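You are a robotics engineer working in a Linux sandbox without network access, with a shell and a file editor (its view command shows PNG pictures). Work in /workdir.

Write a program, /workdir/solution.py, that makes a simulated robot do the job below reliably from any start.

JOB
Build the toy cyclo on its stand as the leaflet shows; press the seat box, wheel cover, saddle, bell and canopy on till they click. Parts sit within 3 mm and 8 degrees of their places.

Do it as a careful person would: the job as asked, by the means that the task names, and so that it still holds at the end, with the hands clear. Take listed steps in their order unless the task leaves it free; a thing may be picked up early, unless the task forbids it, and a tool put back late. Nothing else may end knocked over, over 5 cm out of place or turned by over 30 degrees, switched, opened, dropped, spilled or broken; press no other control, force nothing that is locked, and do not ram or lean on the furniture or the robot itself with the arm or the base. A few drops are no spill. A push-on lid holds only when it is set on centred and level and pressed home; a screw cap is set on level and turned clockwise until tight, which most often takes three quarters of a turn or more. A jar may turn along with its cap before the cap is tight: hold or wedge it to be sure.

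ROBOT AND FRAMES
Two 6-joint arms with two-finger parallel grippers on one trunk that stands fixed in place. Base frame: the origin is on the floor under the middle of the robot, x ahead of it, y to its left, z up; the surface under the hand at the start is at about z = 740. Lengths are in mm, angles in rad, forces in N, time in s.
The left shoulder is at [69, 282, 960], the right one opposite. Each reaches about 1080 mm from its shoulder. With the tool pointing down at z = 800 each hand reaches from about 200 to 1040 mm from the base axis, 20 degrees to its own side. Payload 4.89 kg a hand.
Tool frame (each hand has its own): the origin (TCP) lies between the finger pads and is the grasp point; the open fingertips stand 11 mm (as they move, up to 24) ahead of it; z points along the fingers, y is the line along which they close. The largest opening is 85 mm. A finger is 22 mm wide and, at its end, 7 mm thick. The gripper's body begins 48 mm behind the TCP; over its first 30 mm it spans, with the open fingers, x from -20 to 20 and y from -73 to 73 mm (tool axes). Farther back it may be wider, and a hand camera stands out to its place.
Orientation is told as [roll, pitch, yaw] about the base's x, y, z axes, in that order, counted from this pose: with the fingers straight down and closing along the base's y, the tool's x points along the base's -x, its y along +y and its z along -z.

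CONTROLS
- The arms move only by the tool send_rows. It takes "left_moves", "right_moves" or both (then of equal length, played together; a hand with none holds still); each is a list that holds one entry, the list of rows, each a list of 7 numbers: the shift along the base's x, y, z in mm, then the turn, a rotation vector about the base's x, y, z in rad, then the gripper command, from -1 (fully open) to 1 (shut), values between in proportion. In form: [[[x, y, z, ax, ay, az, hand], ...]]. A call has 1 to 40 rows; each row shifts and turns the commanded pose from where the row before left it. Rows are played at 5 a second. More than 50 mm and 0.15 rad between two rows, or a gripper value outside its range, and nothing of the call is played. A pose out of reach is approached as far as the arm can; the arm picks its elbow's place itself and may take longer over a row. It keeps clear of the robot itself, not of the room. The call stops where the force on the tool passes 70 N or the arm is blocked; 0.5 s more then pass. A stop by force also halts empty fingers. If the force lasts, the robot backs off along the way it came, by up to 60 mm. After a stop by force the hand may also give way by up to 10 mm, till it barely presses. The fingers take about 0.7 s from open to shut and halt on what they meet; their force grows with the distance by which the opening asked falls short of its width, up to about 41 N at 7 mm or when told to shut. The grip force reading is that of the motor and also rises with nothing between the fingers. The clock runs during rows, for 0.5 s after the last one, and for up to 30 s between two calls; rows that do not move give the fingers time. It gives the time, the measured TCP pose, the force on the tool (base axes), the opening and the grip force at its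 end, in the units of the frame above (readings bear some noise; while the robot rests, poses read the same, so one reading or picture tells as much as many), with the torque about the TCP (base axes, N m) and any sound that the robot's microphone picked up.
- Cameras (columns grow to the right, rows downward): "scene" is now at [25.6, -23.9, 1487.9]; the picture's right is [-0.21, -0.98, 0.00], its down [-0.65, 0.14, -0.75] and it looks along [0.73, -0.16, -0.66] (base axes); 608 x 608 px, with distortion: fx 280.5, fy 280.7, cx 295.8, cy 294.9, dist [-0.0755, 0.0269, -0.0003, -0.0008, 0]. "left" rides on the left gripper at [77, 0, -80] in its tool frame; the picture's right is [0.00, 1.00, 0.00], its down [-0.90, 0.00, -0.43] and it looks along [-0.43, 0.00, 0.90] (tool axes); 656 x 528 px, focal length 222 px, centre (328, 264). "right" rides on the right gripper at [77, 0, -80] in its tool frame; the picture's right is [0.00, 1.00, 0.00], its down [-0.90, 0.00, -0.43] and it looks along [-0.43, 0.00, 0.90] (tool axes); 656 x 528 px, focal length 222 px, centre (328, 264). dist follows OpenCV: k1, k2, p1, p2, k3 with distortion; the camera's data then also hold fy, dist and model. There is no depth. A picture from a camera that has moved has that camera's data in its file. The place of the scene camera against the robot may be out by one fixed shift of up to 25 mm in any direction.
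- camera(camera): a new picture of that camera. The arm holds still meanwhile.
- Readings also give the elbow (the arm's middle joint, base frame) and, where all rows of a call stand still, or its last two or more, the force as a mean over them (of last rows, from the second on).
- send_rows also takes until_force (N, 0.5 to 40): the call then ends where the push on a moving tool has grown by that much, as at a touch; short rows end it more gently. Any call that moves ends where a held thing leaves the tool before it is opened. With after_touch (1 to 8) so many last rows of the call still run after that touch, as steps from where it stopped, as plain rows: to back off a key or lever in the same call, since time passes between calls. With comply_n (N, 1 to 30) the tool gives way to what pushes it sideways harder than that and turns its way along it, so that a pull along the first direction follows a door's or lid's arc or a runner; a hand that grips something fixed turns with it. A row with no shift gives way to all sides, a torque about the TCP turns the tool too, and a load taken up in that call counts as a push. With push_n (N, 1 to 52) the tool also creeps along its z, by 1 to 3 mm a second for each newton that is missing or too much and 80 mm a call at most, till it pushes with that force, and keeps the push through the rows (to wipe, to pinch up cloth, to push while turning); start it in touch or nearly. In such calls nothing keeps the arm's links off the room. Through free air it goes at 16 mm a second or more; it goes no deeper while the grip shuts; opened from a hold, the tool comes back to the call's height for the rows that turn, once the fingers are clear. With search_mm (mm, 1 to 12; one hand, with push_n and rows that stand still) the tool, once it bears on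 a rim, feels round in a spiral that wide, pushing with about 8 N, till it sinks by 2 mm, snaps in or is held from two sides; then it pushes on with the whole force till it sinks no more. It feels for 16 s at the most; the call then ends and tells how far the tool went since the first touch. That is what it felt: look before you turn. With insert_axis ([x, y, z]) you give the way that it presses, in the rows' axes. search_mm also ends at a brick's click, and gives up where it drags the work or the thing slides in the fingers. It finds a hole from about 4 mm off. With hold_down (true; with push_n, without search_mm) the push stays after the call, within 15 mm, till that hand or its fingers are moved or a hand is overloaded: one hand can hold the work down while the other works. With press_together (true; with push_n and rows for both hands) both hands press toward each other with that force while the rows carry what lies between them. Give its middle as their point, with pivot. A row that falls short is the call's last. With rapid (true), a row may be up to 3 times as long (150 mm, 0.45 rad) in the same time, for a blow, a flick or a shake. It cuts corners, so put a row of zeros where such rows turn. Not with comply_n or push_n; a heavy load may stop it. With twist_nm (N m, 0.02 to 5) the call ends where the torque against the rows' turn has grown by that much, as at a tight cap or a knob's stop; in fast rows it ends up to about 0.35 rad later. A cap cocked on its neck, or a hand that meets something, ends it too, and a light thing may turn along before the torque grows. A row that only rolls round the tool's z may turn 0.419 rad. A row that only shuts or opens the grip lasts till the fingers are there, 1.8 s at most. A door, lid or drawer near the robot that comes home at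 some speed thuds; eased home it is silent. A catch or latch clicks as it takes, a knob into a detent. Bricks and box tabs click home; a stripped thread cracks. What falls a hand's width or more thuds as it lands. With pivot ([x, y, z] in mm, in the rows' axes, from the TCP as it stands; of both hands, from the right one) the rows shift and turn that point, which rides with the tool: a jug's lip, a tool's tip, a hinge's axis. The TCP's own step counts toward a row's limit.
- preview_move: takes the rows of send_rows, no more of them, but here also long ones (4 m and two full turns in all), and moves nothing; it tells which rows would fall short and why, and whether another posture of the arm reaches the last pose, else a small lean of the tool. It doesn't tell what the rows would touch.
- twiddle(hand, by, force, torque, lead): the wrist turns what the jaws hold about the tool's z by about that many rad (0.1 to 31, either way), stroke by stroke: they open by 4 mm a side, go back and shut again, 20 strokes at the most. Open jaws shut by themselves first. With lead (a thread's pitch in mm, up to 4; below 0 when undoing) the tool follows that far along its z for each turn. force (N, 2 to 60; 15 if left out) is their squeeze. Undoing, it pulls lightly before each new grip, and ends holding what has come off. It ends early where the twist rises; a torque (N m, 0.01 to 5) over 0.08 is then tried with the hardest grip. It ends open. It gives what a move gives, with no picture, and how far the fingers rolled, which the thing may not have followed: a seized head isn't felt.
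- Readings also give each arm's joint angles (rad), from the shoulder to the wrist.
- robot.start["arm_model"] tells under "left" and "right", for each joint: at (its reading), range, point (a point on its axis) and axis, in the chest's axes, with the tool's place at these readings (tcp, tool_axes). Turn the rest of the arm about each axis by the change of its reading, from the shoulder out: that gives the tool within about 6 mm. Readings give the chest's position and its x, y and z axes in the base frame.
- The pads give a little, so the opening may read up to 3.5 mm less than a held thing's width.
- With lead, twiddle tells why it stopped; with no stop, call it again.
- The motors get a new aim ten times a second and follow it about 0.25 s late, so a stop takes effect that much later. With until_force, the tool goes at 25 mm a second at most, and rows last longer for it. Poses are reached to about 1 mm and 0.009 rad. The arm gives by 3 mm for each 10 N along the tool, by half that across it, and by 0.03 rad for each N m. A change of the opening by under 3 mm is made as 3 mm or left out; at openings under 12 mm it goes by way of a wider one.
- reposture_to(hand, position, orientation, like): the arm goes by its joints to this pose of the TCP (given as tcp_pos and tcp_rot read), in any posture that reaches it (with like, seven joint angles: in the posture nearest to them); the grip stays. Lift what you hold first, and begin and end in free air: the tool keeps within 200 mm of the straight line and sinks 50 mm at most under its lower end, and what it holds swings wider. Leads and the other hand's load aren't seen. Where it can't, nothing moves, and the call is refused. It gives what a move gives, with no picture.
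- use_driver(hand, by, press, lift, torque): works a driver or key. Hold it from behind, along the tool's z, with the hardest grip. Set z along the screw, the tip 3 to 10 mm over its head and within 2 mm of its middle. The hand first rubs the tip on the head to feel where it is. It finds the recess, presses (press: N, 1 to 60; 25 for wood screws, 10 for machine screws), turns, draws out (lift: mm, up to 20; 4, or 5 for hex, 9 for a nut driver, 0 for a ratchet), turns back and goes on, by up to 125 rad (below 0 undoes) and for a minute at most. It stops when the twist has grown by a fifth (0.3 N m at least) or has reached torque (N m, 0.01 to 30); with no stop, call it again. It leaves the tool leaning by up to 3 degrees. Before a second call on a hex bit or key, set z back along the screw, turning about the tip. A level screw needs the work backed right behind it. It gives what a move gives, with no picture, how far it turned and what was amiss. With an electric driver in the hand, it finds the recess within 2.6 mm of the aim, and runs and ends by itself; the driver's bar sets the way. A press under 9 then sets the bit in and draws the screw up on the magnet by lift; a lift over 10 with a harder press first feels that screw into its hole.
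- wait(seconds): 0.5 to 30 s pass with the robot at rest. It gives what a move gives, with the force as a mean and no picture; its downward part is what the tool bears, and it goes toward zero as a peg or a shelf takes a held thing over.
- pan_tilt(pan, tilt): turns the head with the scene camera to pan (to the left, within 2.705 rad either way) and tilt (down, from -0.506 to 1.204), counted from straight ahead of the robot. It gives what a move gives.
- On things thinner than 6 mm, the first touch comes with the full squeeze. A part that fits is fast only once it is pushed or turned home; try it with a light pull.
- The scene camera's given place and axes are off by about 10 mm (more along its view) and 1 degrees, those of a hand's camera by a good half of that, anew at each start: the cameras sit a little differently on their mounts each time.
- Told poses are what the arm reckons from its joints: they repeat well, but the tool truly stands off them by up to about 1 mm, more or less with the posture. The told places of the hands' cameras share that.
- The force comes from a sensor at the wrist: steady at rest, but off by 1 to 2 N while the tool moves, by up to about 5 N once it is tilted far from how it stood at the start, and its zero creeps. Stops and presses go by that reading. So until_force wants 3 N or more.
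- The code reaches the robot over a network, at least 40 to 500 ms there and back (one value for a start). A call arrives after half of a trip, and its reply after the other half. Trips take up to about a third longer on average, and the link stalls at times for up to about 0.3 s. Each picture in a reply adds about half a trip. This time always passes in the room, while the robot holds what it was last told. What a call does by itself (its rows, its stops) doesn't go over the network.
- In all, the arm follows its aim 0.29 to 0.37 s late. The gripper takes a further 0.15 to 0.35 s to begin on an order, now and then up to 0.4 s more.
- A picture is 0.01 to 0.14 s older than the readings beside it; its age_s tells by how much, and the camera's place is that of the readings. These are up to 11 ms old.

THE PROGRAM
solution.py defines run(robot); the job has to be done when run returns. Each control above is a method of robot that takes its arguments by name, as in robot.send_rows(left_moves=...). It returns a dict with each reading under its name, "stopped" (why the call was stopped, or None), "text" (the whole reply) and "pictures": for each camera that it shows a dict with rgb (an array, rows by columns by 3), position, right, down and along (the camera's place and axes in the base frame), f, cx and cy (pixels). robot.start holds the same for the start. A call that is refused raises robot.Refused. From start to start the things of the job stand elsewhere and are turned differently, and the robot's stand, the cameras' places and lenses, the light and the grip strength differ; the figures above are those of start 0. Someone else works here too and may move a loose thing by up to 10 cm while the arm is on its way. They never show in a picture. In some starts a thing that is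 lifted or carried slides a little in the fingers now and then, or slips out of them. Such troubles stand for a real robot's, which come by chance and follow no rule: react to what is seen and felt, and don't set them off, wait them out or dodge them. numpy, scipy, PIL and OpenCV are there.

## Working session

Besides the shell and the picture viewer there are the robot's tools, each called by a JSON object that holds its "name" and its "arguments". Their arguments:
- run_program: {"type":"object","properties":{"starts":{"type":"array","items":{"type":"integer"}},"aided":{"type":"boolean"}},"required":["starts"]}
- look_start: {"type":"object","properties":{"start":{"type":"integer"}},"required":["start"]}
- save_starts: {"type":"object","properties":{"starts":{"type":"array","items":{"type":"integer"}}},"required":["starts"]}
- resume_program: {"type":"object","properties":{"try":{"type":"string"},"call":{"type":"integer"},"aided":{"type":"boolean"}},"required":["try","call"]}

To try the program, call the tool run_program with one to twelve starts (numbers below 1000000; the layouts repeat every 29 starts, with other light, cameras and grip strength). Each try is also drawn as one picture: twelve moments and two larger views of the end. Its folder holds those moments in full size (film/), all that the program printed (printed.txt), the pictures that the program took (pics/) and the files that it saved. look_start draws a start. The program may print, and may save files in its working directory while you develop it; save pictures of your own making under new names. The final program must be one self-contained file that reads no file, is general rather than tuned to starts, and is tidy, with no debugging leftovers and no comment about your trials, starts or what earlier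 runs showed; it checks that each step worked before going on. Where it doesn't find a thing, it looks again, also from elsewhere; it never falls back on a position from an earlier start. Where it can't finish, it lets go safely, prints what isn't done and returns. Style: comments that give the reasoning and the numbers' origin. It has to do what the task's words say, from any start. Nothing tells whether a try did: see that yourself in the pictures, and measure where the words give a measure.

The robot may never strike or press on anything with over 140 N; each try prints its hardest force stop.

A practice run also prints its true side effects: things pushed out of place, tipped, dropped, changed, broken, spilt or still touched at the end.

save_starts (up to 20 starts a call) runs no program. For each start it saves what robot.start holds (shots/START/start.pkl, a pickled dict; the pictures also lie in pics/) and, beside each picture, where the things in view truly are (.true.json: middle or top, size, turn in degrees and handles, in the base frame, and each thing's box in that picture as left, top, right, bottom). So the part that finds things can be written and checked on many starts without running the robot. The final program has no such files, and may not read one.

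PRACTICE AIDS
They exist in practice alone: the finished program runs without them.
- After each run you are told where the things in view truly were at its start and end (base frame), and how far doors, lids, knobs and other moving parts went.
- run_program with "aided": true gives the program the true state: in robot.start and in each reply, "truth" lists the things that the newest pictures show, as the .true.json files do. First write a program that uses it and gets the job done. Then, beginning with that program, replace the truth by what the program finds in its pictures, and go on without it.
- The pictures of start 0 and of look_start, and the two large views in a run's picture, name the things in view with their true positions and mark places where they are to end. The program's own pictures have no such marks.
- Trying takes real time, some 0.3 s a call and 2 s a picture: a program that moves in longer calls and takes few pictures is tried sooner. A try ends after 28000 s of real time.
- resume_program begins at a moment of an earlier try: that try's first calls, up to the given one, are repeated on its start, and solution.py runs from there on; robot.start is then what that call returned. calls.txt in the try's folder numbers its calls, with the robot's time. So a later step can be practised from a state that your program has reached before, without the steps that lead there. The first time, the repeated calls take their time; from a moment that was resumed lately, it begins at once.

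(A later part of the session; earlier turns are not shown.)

```bash
cd /workdir; cat src/g_plan.py; cat src/f_arm.py
```

```text
# ----------------------------------------------------------------------------
# Planning grasps and ways
# ----------------------------------------------------------------------------

def across_disc(y, diameter, bites):
    """Pinches on a disc's rim, for when it has fallen on its side."""
    return [((0, y, 0), rot(k * 30 * DEG * Y) @ X, diameter, bites, 2) for k in range(6)]


# Per part, the pairs of faces that the pads can take: a point between them, the closing axis,
# the width, how far the fingertips may reach past that point (best first), and a cost.
PINCHES = {
    "frame": [((55, 0, 8), Y, 21.8, (4, 0), 0), ((20, 0, 8), Y, 53.8, (4, 0), 1), ((105, 0, 8), Y, 21.8, (4,), 4),
              ((77.5, 0, 8), Z, 15.9, (8, 2), 4), ((2, 0, 8), Z, 15.9, (-8,), 4)],
    "single wheel": [((0, 0, 0), Y, 9.3, (-16, -23, -28), 0)] + across_disc(0, 79.8, (4, 1)),
    "pedal crank": [((0, 0, 0), Y, 36, (-3, -5.5, -7.5), 0)] + across_disc(15, 27.8, (3,)) + across_disc(-15, 27.8, (3,)),
    "front wheel pair": [pinch for y in (50, -50)
                         for pinch in [((0, y, 0), Y, 9.3, (-16, -23, -28), 0)] + across_disc(y, 79.8, (4,))],
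    "seat box": [((0, 0, 14), Y, 53.6, (4, -2, -7), 0), ((0, 0, 14), X, 67.6, (4, -2, -7), 0.2)],
    "wheel cover": [((0, 0, 22), Y, 46.8, (8, 0, -8), 0), ((0, 0, 21.2), Z, 42.5, (4, -4), 3)]
                   + [((x, 0, 13), Y, 46.8, (8,), 2) for x in (28, -28)],
    "footrest": [((0, 0, 8), Y, 53.6, (4, 0), 0), ((-14, 0, 26), Y, 53.6, (11, 5), 1.5), ((0, 0, 8), X, 31.8, (4,), 2)]
                + [((-17.4, y, 29), unit(np.array((0.93, 0, 0.37))), 5.8, (6, 2), 3) for y in (0, 17, -17)],
    "saddle": [((-2.2, 0, 62), X, 43.2, (9, 4, 1), 0), ((0, 0, 7), X, 37.8, (4, 1), 0.3),
               ((0, 0, 7), Y, 19.8, (4, 1), 0.3), ((0, 0, 33), X, 10, (5,), 2), ((0, 0, 33), Y, 10, (5,), 2)],
    "seat pad": [((0, 0, 8.5), axis, 49.6, (4.5, 0, -5), 0) for axis in (Y, X)],
    "handlebar": [((0, 0, 74), X, 19.8, (12, 4), 0)] + [((0, 0, z), axis, 19.8, (8, 4, 0), cost)
                                                      for axis in (X, Y) for z, cost in ((45, 1), (20, 2))],
    "bell": [((0, 0, 7), rot(k * 30 * DEG * Z) @ Y, 17.9, (4.5, 2, 0), 0) for k in range(6)],
    "backrest": [((0, 0, 65), Y, 53.8, (12, 4, 0, -4), 0), ((0, 0, 73), X, 13.8, (6,), 0.5),
                 ((0, 0, 40), Y, 53.8, (4, 0, -4), 1), ((-2.5, 0, 44), X, 18.7, (4, -10), 2)],
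    "canopy": [((30, 0, 9.5), Y, 53.8, (6, 2, -4), 0), ((0, 0, 9.5), Y, 53.8, (6, 2, -4), 2),
               ((-28, 0, 9.5), Y, 53.8, (6, 2, -4), 4), ((34, 0, 9.5), Z, 19, (4, -10), 3)],
}
STEEPEST_TILT = 62 * DEG  # beyond this the wrist meets the table
STEEPEST_LEAN = 35 * DEG  # of the closing axis out of the level
FINAL_TILT_WEIGHT = 3  # seen aslant, a held part's lean is unsure by degrees, and then it binds on its pegs
TALLEST = 90.0  # of the loose parts
LOOK_BACK = 70.0  # from this far a part lies in the middle of the hand's picture
SLIDE = 24.0  # a part that slides farther than this in the fingers leaves them
PLAY = (10, 7, 5, 3.5, 2.5)  # by how much each open finger may stand off the part, best first


class Grasp(NamedTuple):
    tool: np.ndarray  # in the part's axes
    width: float
    cost: float


class Stop(NamedTuple):
    """An arm with a grasp at one pose of the part."""
    part: np.ndarray
    opening: float
    out: np.ndarray  # the way that the open hand comes and goes
    cost: float


class Hop(NamedTuple):
    """One carry of a part: to its place (final), or to the table for another grasp."""
    arm: Arm
    grasp: Grasp
    start: Stop
    end: Stop
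    final: bool
    cost: float


@functools.cache
def grasps(name):
    """Each pinch from all round; set off sideways, a tilted pad gets deeper with its corner."""
    found = []
    for point, axis, width, bites, cost in PINCHES[name]:
        for angle, (rank, bite), aside in itertools.product(np.arange(48) * 7.5 * DEG, enumerate(bites), (0, 6, -6)):
            ahead = rot(angle * axis) @ (-Z if abs(axis[2]) < 0.01 else Y)
            for y in (axis, -axis):
                axes = np.c_[np.cross(y, ahead), y, ahead]
                tool = pose(point + axes @ (aside, 0, bite - fingertip(width)), axes)
                found.append(Grasp(tool, width, cost + 0.4 * rank + 0.1 * abs(aside)))
    return found


def way_out(tool):
    """The most upward direction in which open fingers slide off what lies between them."""
    return unit(Z - tool[2, 1] * tool[:3, 1])


def tilt_cost(tools, widths):
    """A tool that points straight down is best; endless if it tilts too far or a fingertip meets the table."""
    x, y, z, height = np.moveaxis(tools[..., 2, :], -1, 0)
    lowest = height + fingertip(widths) * z - 11 * np.abs(x) - (widths / 2 + 7) * np.abs(y)
    tilt = np.arccos(np.clip(-z, -1, 1))
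    usable = (tilt < STEEPEST_TILT) & (np.abs(y) < np.sin(STEEPEST_LEAN)) & (lowest > TABLE_Z + 1.8)
    return np.where(usable, (tilt / (35 * DEG)) ** 2 + tilt / (60 * DEG), np.inf)


def leaning(name, rest):
    """Poses on an edge from which a part falls onto the side that it lies on at rest."""
    shape, poses = SHAPES[name], []
    for axis in [axis for axis in np.vstack([rest[:3, :3].T, -rest[:3, :3].T]) if abs(axis[2]) < 0.1]:
        tilted = [turned(rest, k * DEG * axis, apply(rest, shape.middle)) for k in range(90)]
        tilted = [shifted(T, (TABLE_Z - apply(T, shape.corners)[:, 2].min()) * Z) for T in tilted]
        balanced = np.argmax(np.diff([apply(T, shape.weight_at)[2] for T in tilted[10:]]) < 0) + 10
        poses += [tilted[int(share * balanced)] for share in (0.6, 0.94)]
    return poses


class Room:
    """What the arms have to keep clear of: the table, the things on it, and the wall behind."""

    def __init__(self, poses):
        self.points = np.asfortranarray(np.vstack([apply(T, SHAPES[name].points) for name, T in poses.items()]))
        self.tree, self.stops = cKDTree(self.points), {}
        self.wall = apply(poses["leaflet"], SHAPES["leaflet"].corners)[:, 0].max() + 30  # it stands before the wall

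    def clearance(self, solids, T):
        """From the things and the wall, and from the table."""
        corners = apply(T, np.vstack([s.corners for s in solids]))
        near = within(self.points, corners.min(0) - 30, corners.max(0) + 30)
        return min(clearance(solids, T, near), self.wall - corners[:, 0].max()), corners[:, 2].min() - TABLE_Z

    def has_room_for(self, arm, T):
        spine = arm.spine(T)
        return (spine is not None and self.tree.query(spine, distance_upper_bound=100)[0].min() > LINK_RADIUS + 8
                and spine[:, 2].min() > TABLE_Z + LINK_RADIUS + 8 and spine[:, 0].max() < self.wall - LINK_RADIUS)

    def rise(self, name, part):
        """How far above this pose a part is clear of everything, even if it slides in the fingers."""
        clear = (up for up in range(16, 110, 3) if min(self.clearance(SHAPES[name].solids, shifted(part, up * Z))) > 11)
        return next(clear, 110) + SLIDE - 11

    def sidestep(self, load):
        """The level shift after which a held part has a free way up; it may have fallen under something."""
        bodies = (SHAPES[load.name].solids, load.pose), (hand_solids(round(load.arm.opening)), load.arm.tool)

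        def free(by):
            return min(self.clearance(solids, shifted(T, by + 2 * Z))[0] for solids, T in bodies)

        least = min(free(0), 2) - 0.5
        steps = [length * rot(k * 30 * DEG * Z) @ X for length in (6, 12, 20, 30, 45) for k in range(12)]
        for by in [0 * X] + steps if least > -1.5 else ():  # else it sits on its pegs
            if all(free(k / 5 * by) > least for k in range(6)) and all(free(by + up * Z) > 1.5 for up in range(4, 110, 5)):
                return by
        return 0 * X

    def stop(self, arm, name, grasp, part):
        """How and at what cost an arm can take or leave a part there; None if it can't."""
        tool = part @ grasp.tool
        across = max(-arm.outside * tool[1, 3], 0)  # into the other arm's half, where that one waits
        if across > 330 or arm.joints(tool) is None:
            return None
        shut, own = hand_solids(round(grasp.width)), apply(part, SHAPES[name].points)
        things, table = self.clearance(shut, tool)
        if min(things, table) < 1.2 or clearance(shut, tool, own) < -0.6 or not self.has_room_for(arm, tool):
            return None
        # From above if that will do; else, as under the handlebar's bar, along the fingers.
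        for out in [way_out(tool)] + [-tool[:3, 2]] * int(tool[2, 2] > -0.95):
            options = []
            for play in PLAY if arm.joints(shifted(tool, LOOK_BACK * out)) is not None else ():
                opening = min(grasp.width + 2 * play, FULL_OPENING)
                hand, free = hand_solids(round(opening)), min(things + 2, play + 1)
                for up in (0, 12, 25, 45, 70, 110):
                    T = shifted(tool, up * out)
                    free = min(free, self.clearance(hand, T)[0], clearance(hand, T, own, play) + 1)
                    if free < 1.2:
                        break
                else:
                    options.append((free, opening))
                    if free >= min(things + 2, play):
                        break
            if options:
                free, opening = max(options)
                return Stop(part, opening, out, 5 / free + across / 400)
        return None

    def best_hop(self, arms, name, start, ends, final, handicap, worst=np.inf):
        """The cheapest carry from start to one of the ends, trying the least tilted grasps first."""
        if not ends:
            return None
        options = grasps(name)
        tools, widths, costs = map(np.array, zip(*options))
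        costs = (tilt_cost(start @ tools, widths) + costs + handicap
                 + (FINAL_TILT_WEIGHT if final else 1) * np.array([tilt_cost(end @ tools, widths) for end in ends]))
        best = None
        for e, g in zip(*np.unravel_index(costs.argsort(None), costs.shape)):
            if costs[e, g] + 0.9 >= worst:  # each stop adds at least 0.45 for its clearance
                break
            for arm in arms:
                stops = []
                for part in (start, ends[e]):
                    # A part's turned likenesses share their stops.
                    key = arm.side, options[g].width, (np.round(np.r_[part @ tools[g], part[2:]], 3) + 0).tobytes()
                    if key not in self.stops and all(stops):
                        self.stops[key] = self.stop(arm, name, options[g], part)
                    stops.append(self.stops.get(key) and self.stops[key]._replace(part=part))
                if all(stops) and (cost := costs[e, g] + stops[0].cost + stops[1].cost) < worst:
                    best, worst = Hop(arm, options[g], *stops, final, cost), cost
        return best

    def way(self, arm, goal, other, load=None):
        """Poses up, across and down to a goal, as low as is safe; None if there is no way.

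        load is a held shape with its pose in the tool's axes.
        """
        hand, start = hand_solids(round(arm.opening)), arm.tool
        beside = cKDTree(np.vstack([other.spine(other.tool), apply(other.tool, [CAMERA_IN_TOOL, -60 * Z, 0 * Z])]))

        def clear(T, margin):
            free = self.clearance(hand, T) + (self.clearance(load[0].solids, T @ load[1]) if load else ())
            if min(free) < margin or not self.has_room_for(arm, T):
                return False
            outer = np.vstack([arm.spine(T), apply(T, [CAMERA_IN_TOOL, -60 * Z, 0 * Z])])
            return beside.query(outer)[0].min() > 2 * LINK_RADIUS + 10

        def raised(T, height):
            """Above T, drawn in toward the shoulder if the arm is too short for that."""
            inward = unit((arm.base - T[:3, 3]) * (1, 1, 0))
            above = [shifted(T, (height - T[2, 3]) * Z + pull * inward) for pull in range(0, 161, 20)]
            return next((U for U in above if arm.joints(U, slack=0.03) is not None), None)

        # The empty hand passes above all that someone may have moved; a load stays low, lest it fall far.
        lowest = max(start[2, 3], goal[2, 3], 0 if load else TABLE_Z + TALLEST + 40)
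        margin = SLIDE + 6 if load else 22
        wedged = not clear(start, 0.5)  # then straight up is the way out in any case
        for height in np.arange(lowest, TABLE_Z + 420, 20):
            a, b = raised(start, height), raised(goal, height)
            if a is None or b is None:
                continue
            across, up, down = arm.swing(a, b), line(start, a, 30), line(b, goal, 30)
            if all(clear(T, margin) for T in [a] + across) and all(clear(T, 0.5) for T in ([] if wedged else up) + down):
                return up + across + down
        return None


# ----------------------------------------------------------------------------
# Arms
# ----------------------------------------------------------------------------

CAMERA_IN_TOOL = np.array([77.0, 0.0, -80.0])
FULL_OPENING = 85.0
LINK_RADIUS = 62.0


def fingertip(opening):
    """How far the tips stand ahead of the TCP: 11 to 24 mm, swung on links of 57 mm."""
    return 11 + 0.935 * (np.sqrt(57.15 ** 2 - (opening / 2 - 4.9) ** 2) - 43.05)


@functools.cache
def hand_solids(opening, with_body=True):
    """The gripper in the tool's axes; its own camera sees only the fingers and the palm."""
    half, tip, share = opening / 2, fingertip(opening), opening / FULL_OPENING
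    knuckle_y, knuckle_z = 55 + 8 * share, -67 - 21 * share
    links = np.array([(half + 0.5, tip - 38), (half + 13, tip - 37), (half + 30, tip - 44), (half + 33, tip - 50),
                      (knuckle_y + 7, knuckle_z), (knuckle_y, knuckle_z - 8), (30, -97), (6, -80)])
    links = links[ConvexHull(links).vertices]
    solids = [prism([(21, -48), (40, -80), (38, -100), (-38, -100), (-40, -80), (-21, -48)], 0, -22, 22, "hand")]
    for side in (1, -1):
        solids += [box(-11, 11, side * half, side * (half + 7), tip - 38, tip, "hand"),
                   box(-8, 8, side * (half + 7), side * (half + 12.5), tip - 40, tip - 6, "hand"),
                   prism(links * (side, 1), 0, -19.5, 19.5, "hand")]
    if with_body:  # wrist, camera and the connector opposite it
        solids += [rod(2, 0, 0, 41, -210, -92, "hand", sides=10), box(38, 101, -16, 16, -126, -78, "hand"),
                   box(-63, -30, -18, 18, -122, -80, "hand")]
    return solids


def line(A, B, step=40.0):
    """Poses on the straight way from A to B, one for each row; a row may turn by 0.15 rad."""
    distance, angle = gap(A, B)
    count = int(max(distance / step, angle / 0.13)) + 1
    return [between(A, B, k / count) for k in range(1, count + 1)]


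@functools.cache
def hand_in_view(opening):
    """What the hand hides from its camera, with a millimetre to spare."""
    solids = []
    for s in hand_solids(opening, False):
        grown = s.corners + np.sign(s.corners - s.middle) * (1.0, 0.5, 1.0)
        solids.append(Solid(*np.split(grown, 2), "hand"))
    return Shape(solids, step=10)


class Trouble(Exception):
    """A step didn't work."""


class Arm:
    """One arm: its readings, its kinematics and plain moves."""

    def __init__(self, robot, side, sounds):
        self.robot, self.side, self.sounds = robot, side, sounds
        model = robot.start["arm_model"][side]
        point, axis = np.array(model["point"]), np.array(model["axis"])
        flat = np.eye(3) - np.outer(axis[1], axis[1])
        wrist = point[5] + axis[5] * ((point[6] - point[5]) @ axis[5])
        self.base = point[0] + robot.start["chest position"]
        self.outside = np.sign(self.base[1])
        self.sense = np.sign(axis[0][2])  # the left arm mirrors the right
        self.upper, self.fore = norm((point[3] - point[1]) @ flat), norm((point[4] - point[3]) @ flat)
        self.link, self.offset = norm((wrist - point[4]) @ flat), (wrist - point[0]) @ axis[1]
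        self.tool_length = norm(model["tcp"] - wrist)
        # Stay clear of the joints' stops, and of a stretched elbow or wrist, where the arm is unsteady.
        self.limits = np.delete(model["range"], 2, 0) + (0.08, -0.08)
        self.limits[2, 0], self.limits[4] = 0.35, (0.5, np.pi - 0.5)
        self.mount = np.eye(4)
        self.grip = -1.0
        self.read(robot.start)

    def listen(self, reply):
        self.sounds += re.findall("snap|pop|thud", str(reply.get("heard")).replace("click", "snap"))
        return reply

    def read(self, reply):
        turn = Rotation.from_euler("xyz", reply[f"{self.side}_tcp_rot"]).as_matrix()
        self.tool = pose(reply[f"{self.side}_tcp_pos"], turn @ TOOL_DOWN)
        self.opening = reply[f"{self.side}_grip_width"]
        return self.listen(reply)

    def joints(self, T, slack=0.0):
        """The joint angles (elbow up) for a pose of the tool; None if out of reach."""
        ahead = T[:3, 2]
        wrist = T[:3, 3] - self.tool_length * ahead - self.base
        span = np.hypot(wrist[0], wrist[1])
        if span < abs(self.offset) + 60:
            return None
        pan = np.arctan2(wrist[1], wrist[0]) - np.arcsin(self.offset / span)
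        outward, sideways = rot(pan * Z).T[:2]
        link = unit(np.cross(ahead, sideways))
        r, z = (wrist - self.link * link) @ np.c_[outward, Z]
        cosine = (r * r + z * z - self.upper ** 2 - self.fore ** 2) / (2 * self.upper * self.fore)
        if abs(cosine) >= 1:
            return None
        elbow = np.arccos(cosine)
        shoulder = np.arctan2(r, z) - np.arctan2(self.fore * np.sin(elbow), self.upper + self.fore * cosine)
        roll = np.arctan2(link @ T[:3, 1], -link @ T[:3, 0])
        q = np.array([self.sense * pan, shoulder, elbow, shoulder + elbow + np.arctan2(link[2], link @ outward),
                      np.arccos(np.clip(self.sense * ahead @ sideways, -1, 1)), self.sense * roll])
        return q if (q > self.limits[:, 0] - slack).all() and (q < self.limits[:, 1] + slack).all() else None

    def posture(self, q):
        """The tool's pose at joint angles q, and the corners of the arm's line from shoulder to wrist."""
        pan = rot(self.sense * q[0] * Z)
        bent = pan @ rot((q[1] + q[2] - q[3]) * Y)
        aside = self.offset * pan[:, 1]
        links = [aside, self.upper * pan @ rot(q[1] * Y) @ Z, -aside, self.fore * pan @ rot((q[1] + q[2]) * Y) @ Z,
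                 aside, self.link * bent[:, 0]]
        corners = self.base + np.cumsum(links, axis=0)
        axes = bent @ rot(self.sense * (np.pi / 2 - q[4]) * X) @ TOOL_DOWN @ rot(self.sense * q[5] * Z)
        return pose(corners[-1] + self.tool_length * axes[:, 2], axes), corners

    def spine(self, T):
        """Points along the arm as far as the hand's root; the links lie within LINK_RADIUS of them."""
        q = self.joints(T, slack=0.4)
        if q is None:
            return None
        corners = np.vstack([self.posture(q)[1], apply(T, -170 * Z)])
        return np.vstack([np.linspace(a, b, int(norm(b - a) / 45) + 2) for a, b in itertools.pairwise(corners)])

    def swing(self, A, B):
        """Poses from A to B with all joints turning evenly, which keeps them within their ranges."""
        a, b = self.joints(A, slack=0.4), self.joints(B, slack=0.4)
        coarse = [self.posture(q)[0] for q in np.linspace(a, b, 9)]
        count = int(8 * max(max(np.divide(gap(*pair), (42, 0.13))) for pair in itertools.pairwise(coarse))) + 1
        return [self.posture(q)[0] for q in np.linspace(a, b, count + 1)[1:]]

    def send(self, rows, **options):
        """Plays rows; tells whether they ended at the touch that was asked for."""
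        rows = [[*map(float, row), self.grip] for row in rows]
        try:
            stopped = self.read(self.robot.send_rows(**{f"{self.side}_moves": [rows]}, **options))["stopped"]
        except self.robot.Refused as refusal:
            raise Trouble(str(refusal)) from refusal
        if stopped and ("until_force" not in options or "left the tool" in stopped):
            raise Trouble(stopped)
        return bool(stopped)

    def follow(self, poses, **options):
        rows = [np.r_[B[:3, 3] - A[:3, 3], rotvec(B[:3, :3] @ A[:3, :3].T)]
                for A, B in itertools.pairwise([self.tool] + poses)]
        return any(self.send(rows[first:first + 40], **options) for first in range(0, len(rows), 40))

    def move(self, T, step=40.0, **options):
        return self.follow(line(self.tool, T, step), **options)

    def set_opening(self, opening):
        self.grip = float(np.clip(1 - 2 * opening / FULL_OPENING, -1, 1))
        self.send(np.zeros((2, 6)))

    def look(self):
        view = View(self.listen(self.robot.camera(camera=self.side))["pictures"][self.side], self.side)
        view.mount, view.hand = self.mount, [(hand_in_view(round(self.opening)), self.tool)]
        return view
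```

```bash
cd /workdir; cat src/a_geom.py src/b_paint.py src/c_parts.py
```

```text
import functools
import itertools
import re
from typing import NamedTuple

import cv2
import numpy as np
from scipy.spatial import ConvexHull, cKDTree
from scipy.spatial.transform import Rotation

# ----------------------------------------------------------------------------
# Poses: 4 x 4 matrices, mm and rad
# ----------------------------------------------------------------------------

X, Y, Z = np.eye(3)
TOOL_DOWN = np.diag([-1.0, 1.0, -1.0])  # the tool's axes at roll = pitch = yaw = 0
DEG = np.pi / 180


def rot(vector):
    return cv2.Rodrigues(np.asarray(vector, float))[0]


def rotvec(matrix):
    return Rotation.from_matrix(matrix[:3, :3]).as_rotvec()


def swing_onto(a, b):
    """The shortest turn that lays direction a onto b."""
    return Rotation.align_vectors([b], [a])[0].as_matrix()


def pose(position=(0, 0, 0), axes=np.eye(3)):
    T = np.eye(4)
    T[:3, :3], T[:3, 3] = axes, position
    return T


def inv(T):
    return pose(-T[:3, :3].T @ T[:3, 3], T[:3, :3].T)


def apply(T, points):
    return np.asarray(points, float) @ T[:3, :3].T + T[:3, 3]


def shifted(T, by):
    return pose(T[:3, 3] + by, T[:3, :3])


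def turned(T, vector, about):
    R = rot(vector)
    return pose(about + R @ (T[:3, 3] - about), R @ T[:3, :3])


def between(A, B, share):
    turn = rotvec(B[:3, :3] @ A[:3, :3].T)
    return pose(A[:3, 3] + share * (B[:3, 3] - A[:3, 3]), rot(share * turn) @ A[:3, :3])


def gap(A, B):
    """Distance and angle between two poses."""
    return norm(A[:3, 3] - B[:3, 3]), norm(rotvec(A[:3, :3] @ B[:3, :3].T))


def norm(v):
    return np.linalg.norm(v, axis=-1)


def unit(v):
    return v / np.maximum(norm(v), 1e-9)[..., None]


def dot(a, b):
    return (a * b).sum(-1)


# ----------------------------------------------------------------------------
# Shapes: unions of convex solids
# ----------------------------------------------------------------------------

class Solid:
    """The convex body between two polygons with equally many corners."""

    def __init__(self, ring_a, ring_b, paint, bevel=0.5):
        a, b = np.array(ring_a, float), np.array(ring_b, float)
        n = len(a)
        self.corners = np.vstack([a, b])
        self.middle = self.corners.mean(0)
        self.low, self.high = self.corners.min(0), self.corners.max(0)
        self.paint, self.bevel = paint, bevel
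        i = np.arange(n)
        j = (i + 1) % n
        caps = [np.cross(r - r.mean(0), r[j] - r.mean(0)).sum(0) for r in (a, b)]
        normals = unit(np.vstack([np.cross(b[j] - a[i], b[i] - a[j]), caps]))
        on_face = np.vstack([a, a[:1], b[:1]])
        self.normals = normals * np.sign(dot(normals, on_face - self.middle))[:, None]
        self.offsets = dot(self.normals, on_face)
        self.faces = [[k, m, n + m, n + k] for k, m in zip(i, j)] + [list(i), list(n + i)]
        # Each edge: its two corners and its two faces.
        self.edges = np.vstack([np.c_[i, j, i, 0 * i + n], np.c_[n + i, n + j, i, 0 * i + n + 1],
                                np.c_[j, n + j, i, j]])

    def depth(self, points):
        """About the distance of points from the solid; below 0 inside."""
        return (self.normals @ points.T - self.offsets[:, None]).max(0)


def prism(outline, axis, start, end, paint, bevel=0.5):
    """An outline, given in the two other axes, drawn out along axis 0, 1 or 2."""
    outline = np.array(outline, float)
    return Solid(np.insert(outline, axis, start, 1), np.insert(outline, axis, end, 1), paint, bevel)


def box(x0, x1, y0, y1, z0, z1, paint, bevel=0.5):
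    return prism([(x0, y0), (x1, y0), (x1, y1), (x0, y1)], 2, z0, z1, paint, bevel)


def circle(u, v, radius, sides):
    angle = (np.arange(sides) + 0.5) * 2 * np.pi / sides
    return np.c_[u + radius * np.cos(angle), v + radius * np.sin(angle)]


def rod(axis, u, v, radius, start, end, paint, bevel=0.4, sides=16):
    return prism(circle(u, v, radius, sides), axis, start, end, paint, bevel)


class Shape:
    """Solids with sample points along their edges and over their skin."""

    def __init__(self, solids, step=1.5):
        self.solids = solids
        self.corners = np.vstack([s.corners for s in solids])
        self.low, self.high = self.corners.min(0), self.corners.max(0)
        self.middle = (self.low + self.high) / 2
        self.radius = norm(self.corners - self.middle).max()
        self.weight_at = np.average([s.middle for s in solids], 0, [ConvexHull(s.corners).volume for s in solids])
        self.lows = np.array([s.low for s in solids])
        self.highs = np.array([s.high for s in solids])
        self._sample_edges(step)
        self._sample_skin(2 * step)
        self.points = np.vstack([self.skin, self.edge_point[::2]])

    def depth(self, points):
        return np.min([s.depth(points) for s in self.solids], axis=0)

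    def _sample_edges(self, step):
        rows, first = [], 0
        for s in self.solids:
            length = norm(s.corners[s.edges[:, 0]] - s.corners[s.edges[:, 1]])
            for (a, b, f, g), size in zip(s.edges, length):
                count = max(1, round(size / step))
                rows += [(first + a, first + b, (k + 0.5) / count, size / count, s.bevel,
                          *s.normals[f], *s.normals[g]) for k in range(count)]
            first += len(s.corners)
        rows = np.array(rows)
        a, b = self.corners[rows[:, 0].astype(int)], self.corners[rows[:, 1].astype(int)]
        points = a + rows[:, 2:3] * (b - a)
        keep = self.depth(points) > -0.05
        rows = rows[keep]
        self.edge_point, self.edge_way = points[keep], unit(b - a)[keep]
        self.edge_length, self.edge_bevel = rows[:, 3], rows[:, 4]
        self.edge_face_a, self.edge_face_b = rows[:, 5:8], rows[:, 8:11]

    def _sample_skin(self, step):
        """Points spread evenly by area, without those buried in another solid."""
        rows = []
        for s in self.solids:
            face, tri = zip(*[(k, (f[0], f[m], f[m + 1]))
                              for k, f in enumerate(s.faces) for m in range(1, len(f) - 1)])
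            a, b, c = s.corners[np.array(tri).T]
            area = np.cumsum(norm(np.cross(b - a, c - a)) / 2)
            count = max(6, round(area[-1] / step ** 2))
            k = np.arange(count) + 0.5
            pick = np.searchsorted(area, k / count * area[-1])
            u, v = k * 0.754878 % 1, k * 0.569840 % 1  # the R2 low-discrepancy sequence
            u, v = np.where(u + v > 1, 1 - u, u), np.where(u + v > 1, 1 - v, v)
            points = a[pick] + u[:, None] * (b - a)[pick] + v[:, None] * (c - a)[pick]
            rows.append(np.c_[points, s.normals[np.array(face)[pick]],
                              np.full(count, area[-1] / count), np.full(count, PAINT[s.paint])])
        rows = np.vstack(rows)
        rows = rows[self.depth(rows[:, :3] + 0.05 * rows[:, 3:6]) > 0]
        self.skin, self.skin_normal = rows[:, :3], rows[:, 3:6]
        self.skin_area, self.skin_paint = rows[:, 6], rows[:, 7].astype(int)


def within(points, low, high):
    x, y, z = points.T
    return points[(x > low[0]) & (x < high[0]) & (y > low[1]) & (y < high[1]) & (z > low[2]) & (z < high[2])]


def clearance(solids, T, points, enough=30.0):
    """How far the points stay from the solids at pose T."""
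    local, least = np.asfortranarray(apply(inv(T), points)), enough  # by columns, they are sifted much faster
    for s in solids:
        near = within(local, s.low - least, s.high + least)
        if len(near):
            least = min(least, s.depth(near).min())
    return least


def cast(eye, rays, bodies):
    """The first hit of unit rays on (shape, pose) bodies: distance, body, paint and normal."""
    count = len(rays)
    far, owner = np.full(count, np.inf), np.full(count, -1)
    paint, normal = np.full(count, PAINT["table"]), np.zeros((count, 3))
    for index, (shape, T) in enumerate(bodies):
        origin = apply(inv(T), eye)
        to_middle = shape.middle - origin
        local = rays @ T[:3, :3]
        near = np.flatnonzero(to_middle @ to_middle - (local @ to_middle) ** 2 < shape.radius ** 2)
        if not len(near):
            continue
        local = np.where(np.abs(local[near]) < 1e-9, 1e-9, local[near])
        enter, leave = np.full((len(shape.solids), len(near)), 0.0), np.inf
        for axis in range(3):  # the solids' bounding boxes sort out most rays
            t0 = np.outer(shape.lows[:, axis] - origin[axis], 1 / local[:, axis])
            t1 = np.outer(shape.highs[:, axis] - origin[axis], 1 / local[:, axis])
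            enter, leave = np.maximum(enter, np.minimum(t0, t1)), np.minimum(leave, np.maximum(t0, t1))
        for s, through in zip(shape.solids, enter <= leave):
            k = np.flatnonzero(through)
            if not len(k):
                continue
            slope = local[k] @ s.normals.T
            t = (s.offsets - s.normals @ origin) / np.where(np.abs(slope) < 1e-9, 1e-9, slope)
            entries = np.where(slope <= -1e-9, t, -np.inf)
            face, t_in = entries.argmax(1), entries.max(1)
            hit = (t_in > 0) & (t_in <= np.where(slope > -1e-9, t, np.inf).min(1)) & (t_in < far[near[k]])
            k = near[k[hit]]
            far[k], owner[k], paint[k] = t_in[hit], index, PAINT[s.paint]
            normal[k] = s.normals[face[hit]] @ T[:3, :3].T
    return far, owner, paint, normal


# How each paint differs from the table top in a picture: in log brightness, log red/green
# and log green/blue (medians over the kit), and how far gloss spreads it toward plain grey.
PAINTS = {
    "table": (-0.08, 0.0, 0.0, 0.03), "green": (-0.73, -0.5, 0.09, 0.16), "blue": (-0.53, -0.38, -0.53, 0.13),
    "red": (-0.65, 0.7, -0.05, 0.24), "yellow": (-0.53, 0.15, 0.85, 0.18), "gold": (-0.69, 0.21, 0.74, 0.25),
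    "orange": (-0.64, 0.45, 0.51, 0.14), "wood": (-0.41, 0.11, 0.2, 0.06), "brown": (-1.0, 0.17, -0.06, 0.11),
    "grey": (-0.5, -0.04, -0.12, 0.04), "black": (-1.3, -0.03, -0.12, 0.05), "cream": (-0.05, 0.0, 0.0, 0.03),
    "steel": (-0.45, -0.02, -0.08, 0.04), "paper": (0.15, -0.03, -0.12, 0.04), "hand": (-1.3, -0.03, -0.12, 0.05),
    "spokes": (-0.3, 0.0, 0.0, 0.03),
}
PAINT = {name: index for index, name in enumerate(PAINTS)}
TINTS, GLOSS = np.split(np.array(list(PAINTS.values())), [3], axis=1)


# ----------------------------------------------------------------------------
# The kit, as measured on the parts. Every part is drawn as it sits on the
# cyclo: x toward the rear, z up, its underside (or its axle) at z = 0.
# ----------------------------------------------------------------------------

TABLE_Z = 740.0
PEG_HEIGHT = 10.0


def peg(x, y, z, radius=3.0):
    shaft, tip = circle(x, y, radius, 16), circle(x, y, radius - 1.2, 16)
    return [prism(shaft, 2, z, z + 7.9, "wood", 0),
            Solid(np.insert(shaft, 2, z + 7.9, 1), np.insert(tip, 2, z + 9.4, 1), "wood", 0)]


def square_peg(x, z):
    return [box(x - 3.8, x + 3.8, -3.8, 3.8, z, z + PEG_HEIGHT, "wood", 0.8)]


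def grooved_bar(x0, x1, y0, y1, groove):
    return [box(x0, groove - 3.7, y0, y1, 0, 15.9, "green"),
            box(groove - 3.7, groove + 3.7, y0, y1, 0, 7.6, "green"),
            box(groove + 3.7, x1, y0, y1, 0, 15.9, "green")]


def wheel(y):
    return [rod(1, 0, 0, 39.9, y - 4.6, y + 4.6, "black", 1.5, 48),
            rod(1, 0, 0, 33.5, y - 4.65, y + 4.65, "spokes", 0, 32),
            rod(1, 0, 0, 6.5, y - 6, y + 6, "red")]


def arch(radius, start, corners):
    """The wheel cover's outline; its centre lies 5 mm below the cover's foot."""
    angle = np.linspace(start, np.pi - start, corners)
    return np.c_[radius * np.cos(angle), radius * np.sin(angle) - 5]


def mirrored(half):
    return half + [(x, -y) for x, y in half[::-1]]


def bell_ring(radius, z):
    return np.insert(circle(0, 0, radius, 24), 2, z, 1)


def leaflet_panel(y0, y1, up0, up1, lift, paint):
    """A patch of the leaflet, which leans back by 30.4 degrees from its lower edge."""
    lean = pose(axes=rot(-30.4 * DEG * Y))
    corners = box(-3 if lift == 0 else 0, lift, y0, y1, up0, up1, paint).corners
    return Solid(apply(lean, corners[:4]), apply(lean, corners[4:]), paint, 0)


STAND = Shape(
    [box(-49.3, 294.4, -64.3, 64.3, 0, 12, "brown", 1.5), box(-6.6, 6.6, -21.8, 21.8, 12, 43.8, "wood", 0.8),
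     box(165.3, 178.7, -8.7, 8.7, 12, 43.8, "wood", 0.8)] + peg(0, 0, 43.8, 4.7) + peg(172, 0, 43.8)
    + [rod(2, x, y, 3.5, 12, 12.8, "steel") for x in (-38, 283) for y in (-52, 52)], step=2.0)
RACK = Shape(
    [box(-20, 20, -115, 145, 0, 3.8, "wood")]
    + [box(x0, x1, y - half, y + half, z0, z1, "wood")
       for y, half in ((-85, 9), (-13, 4), (13, 4), (84, 5), (126, 5))
       for x0, x1, z0, z1 in ((-12, 12, 3.8, 42.6), (-12, -3.7, 42.6, 49.6), (3.7, 12, 42.6, 49.6))], step=2.0)
LEAFLET = Shape([leaflet_panel(-210, 210, 3, 303, 0, "paper"),
                 leaflet_panel(10, 193, 19, 88, 0.2, "brown")], step=5.0)

SHAPES = {
    "stand": STAND, "rack": RACK, "leaflet": LEAFLET,
    "frame": Shape(
        grooved_bar(-75, 38, -26.9, 26.9, 0) + grooved_bar(38, 142, -10.9, 10.9, 105)
        + [box(142, 152, -19.9, 19.9, 0, 15.9, "green")]
        + grooved_bar(152, 228, 8.1, 19.9, 195) + grooved_bar(152, 228, -19.9, -8.1, 195)
        + square_peg(-57, 15.9) + square_peg(62, 15.9)
        + [s for x, y in ((-20, 0), (24, 14), (24, -14), (93, 0), (117, 0), (175, -14), (215, 14))
           for s in peg(x, y, 15.9)]),
    "single wheel": Shape(wheel(0) + [rod(1, 0, 0, 2.9, -20, 20, "steel")]),
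    "pedal crank": Shape(
        [rod(1, 0, 0, 13.9, 12, 18, "orange", 0.5, 32), rod(1, 0, 0, 13.9, -18, -12, "orange", 0.5, 32),
         rod(1, 0, 0, 2.9, -12, 12, "steel"),
         box(8.2, 19.8, 18, 33.8, -2.7, 2.7, "black", 1), box(-19.8, -8.2, -33.8, -18, -2.7, 2.7, "black", 1)]),
    "front wheel pair": Shape(
        wheel(50) + wheel(-50) + [rod(1, 0, 0, 2.9, -28.5, 28.5, "steel"),
                                  rod(1, 0, 0, 5.9, 28.5, 44, "wood"), rod(1, 0, 0, 5.9, -44, -28.5, "wood")]),
    "wheel cover": Shape(
        [prism(arch(47.25, 0.106, 21), 1, 20.7, 23.4, "blue", 0),
         prism(arch(47.25, 0.106, 21), 1, -23.4, -20.7, "blue", 0),
         prism(arch(47.5, 0.59, 17), 1, -20.7, 20.7, "blue", 0),
         box(-30, 30, 7.5, 20.7, 0, 21.4, "blue"), box(-30, 30, -20.7, -7.5, 0, 21.4, "blue")]),
    "seat box": Shape([box(-33.8, 33.8, -26.8, 26.8, 0, 27.8, "wood")] + square_peg(-8, 27.8)
                      + peg(27, 14, 27.8) + peg(27, -14, 27.8)),
    "footrest": Shape([box(-15.9, 15.9, -26.8, 26.8, 0, 15.9, "grey"),
                       prism([(-15.65, 15.9), (-8.95, 15.9), (-19.1, 39.6), (-23.8, 37.8)], 1, -26.8, 26.8, "grey")]),
    "saddle": Shape([box(-18.9, 18.9, -9.9, 9.9, 0, 13.8, "wood"), rod(2, 0, 0, 5, 13.8, 56.3, "wood", 0),
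                     prism(mirrored([(-23.8, 5.2), (8.7, 14.6), (15.4, 13.9), (19.4, 8.8)]),
                           2, 56.3, 67.5, "brown", 1.5)]),
    "seat pad": Shape([box(-24.8, 24.8, -24.8, 24.8, 0, 16.9, "red", 1.5)]),
    "handlebar": Shape([box(-9.9, 9.9, -9.9, 9.9, 0, 79.9, "yellow", 1), rod(1, 0, 72, 4, -24, 24, "steel"),
                        rod(1, 0, 72, 5, 24, 42, "black"), rod(1, 0, 72, 5, -42, -24, "black")] + peg(0, 0, 79.9)),
    "bell": Shape([Solid(bell_ring(*a), bell_ring(*b), "gold", 0) for a, b in
                   itertools.pairwise([(9, 0), (9, 11.5), (8, 14.6), (4.5, 16.4)])], step=1.0),
    "backrest": Shape([box(-6.9, 6.9, -26.9, 26.9, 0, 79.8, "wood"), box(-11.8, -6.9, -22.7, 22.7, 22.3, 65, "red", 1.5)]
                      + peg(0, 14, 79.8) + peg(0, -14, 79.8)),
    "canopy": Shape(
        [box(-41, 41, -27, 27, 16.3, 19, "cream"), box(-41, 41, 23.9, 26.9, 0, 16.3, "red"),
         box(-41, 41, -26.9, -23.9, 0, 16.3, "red"), box(-41, -38, -23.9, 23.9, 0, 16.3, "red"),
         box(27, 41, -23.9, 23.9, 0, 16.3, "cream")]
        + [box(x - 4, x + 4, -26, 26, 19, 19.1, "red", 0) for x in (-30, -12, 6, 24)]),
}

# Where the turning parts hang in their rack. Their axles come to rest turned by 15 degrees.
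AXLE_AT_REST = rot(-15 * DEG * Y)
IN_RACK = {name: pose((0, y, 45.7), AXLE_AT_REST)
           for name, y in (("single wheel", 0), ("pedal crank", -85), ("front wheel pair", 105))}
SHAPES["loaded rack"] = Shape(RACK.solids + [Solid(*np.split(apply(T, s.corners), 2), s.paint, s.bevel)
                                             for name, T in IN_RACK.items() for s in SHAPES[name].solids], step=2.0)

# The turns that leave a part as it looks: so many about z, and any about a round part's axis.
SAME_AFTER = {name: [pose(axes=rot(2 * np.pi * k / count * Z)) for k in range(count)] for name, count in
              (dict.fromkeys(SHAPES, 1) | dict.fromkeys(["wheel cover", "handlebar", *IN_RACK], 2)
               | {"seat pad": 4, "bell": 12}).items()}
ROUND = {"bell": Z, "single wheel": Y, "front wheel pair": Y}

# The leaflet's steps in order, with each part's place on the cyclo (origin: the frame's
# underside below the front axle). Within a step the leaflet leaves the order free.
PLACES = {
    "frame": (0, 0, 0),
    "front wheel pair": (0, 0, 10.5), "pedal crank": (105, 0, 10.5), "single wheel": (195, 0, 10.5),
    "seat box": (2, 0, 16), "wheel cover": (195, 0, 16),
    "footrest": (-57, 0, 16), "saddle": (105, 0, 16),
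    "seat pad": (-6, 0, 44), "handlebar": (62, 0, 16),
    "bell": (62, 0, 96), "backrest": (29, 0, 44),
    "canopy": (-5, 0, 124),
}
SITS_ON = dict.fromkeys(PLACES, "frame") | {
    "frame": "stand", "seat pad": "seat box", "backrest": "seat box", "bell": "handlebar", "canopy": "backrest"}
CYCLO_ON_STAND = np.array([40, 0, 44])
# The parts that click, each with the point of its top that lies over its pegs.
CLICKING = {"seat box": (9.5, 0, 27.8), "wheel cover": (0, 0, 42.5), "saddle": (0, 0, 67.5),
            "bell": (0, 0, 16.4), "canopy": (34, 0, 19)}


def likeness(name, poses, T):
    """The cosines of the angles between T and a part at these poses, after each of SAME_AFTER."""
    turns = np.array([T[:3, :3].T @ poses[..., :3, :3] @ same[:3, :3] for same in SAME_AFTER[name]])
    return turns @ ROUND[name] @ ROUND[name] if name in ROUND else (np.einsum("...ii", turns) - 1) / 2


def most_alike(name, T, U):
    """Of the poses in which a part looks as at T, the one that is turned most like U."""
    T = T @ SAME_AFTER[name][likeness(name, T, U).argmax()]
    if name in ROUND:
        return pose(T[:3, 3], swing_onto(U[:3, :3] @ ROUND[name], T[:3, :3] @ ROUND[name]) @ U[:3, :3])
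    return T


def offset(name, T, U):
    """The distance between a part's middles at two poses, and the angle between them."""
    T, middle = most_alike(name, T, U), SHAPES[name].middle
    return norm(apply(T, middle) - apply(U, middle)), gap(T, U)[1]
```

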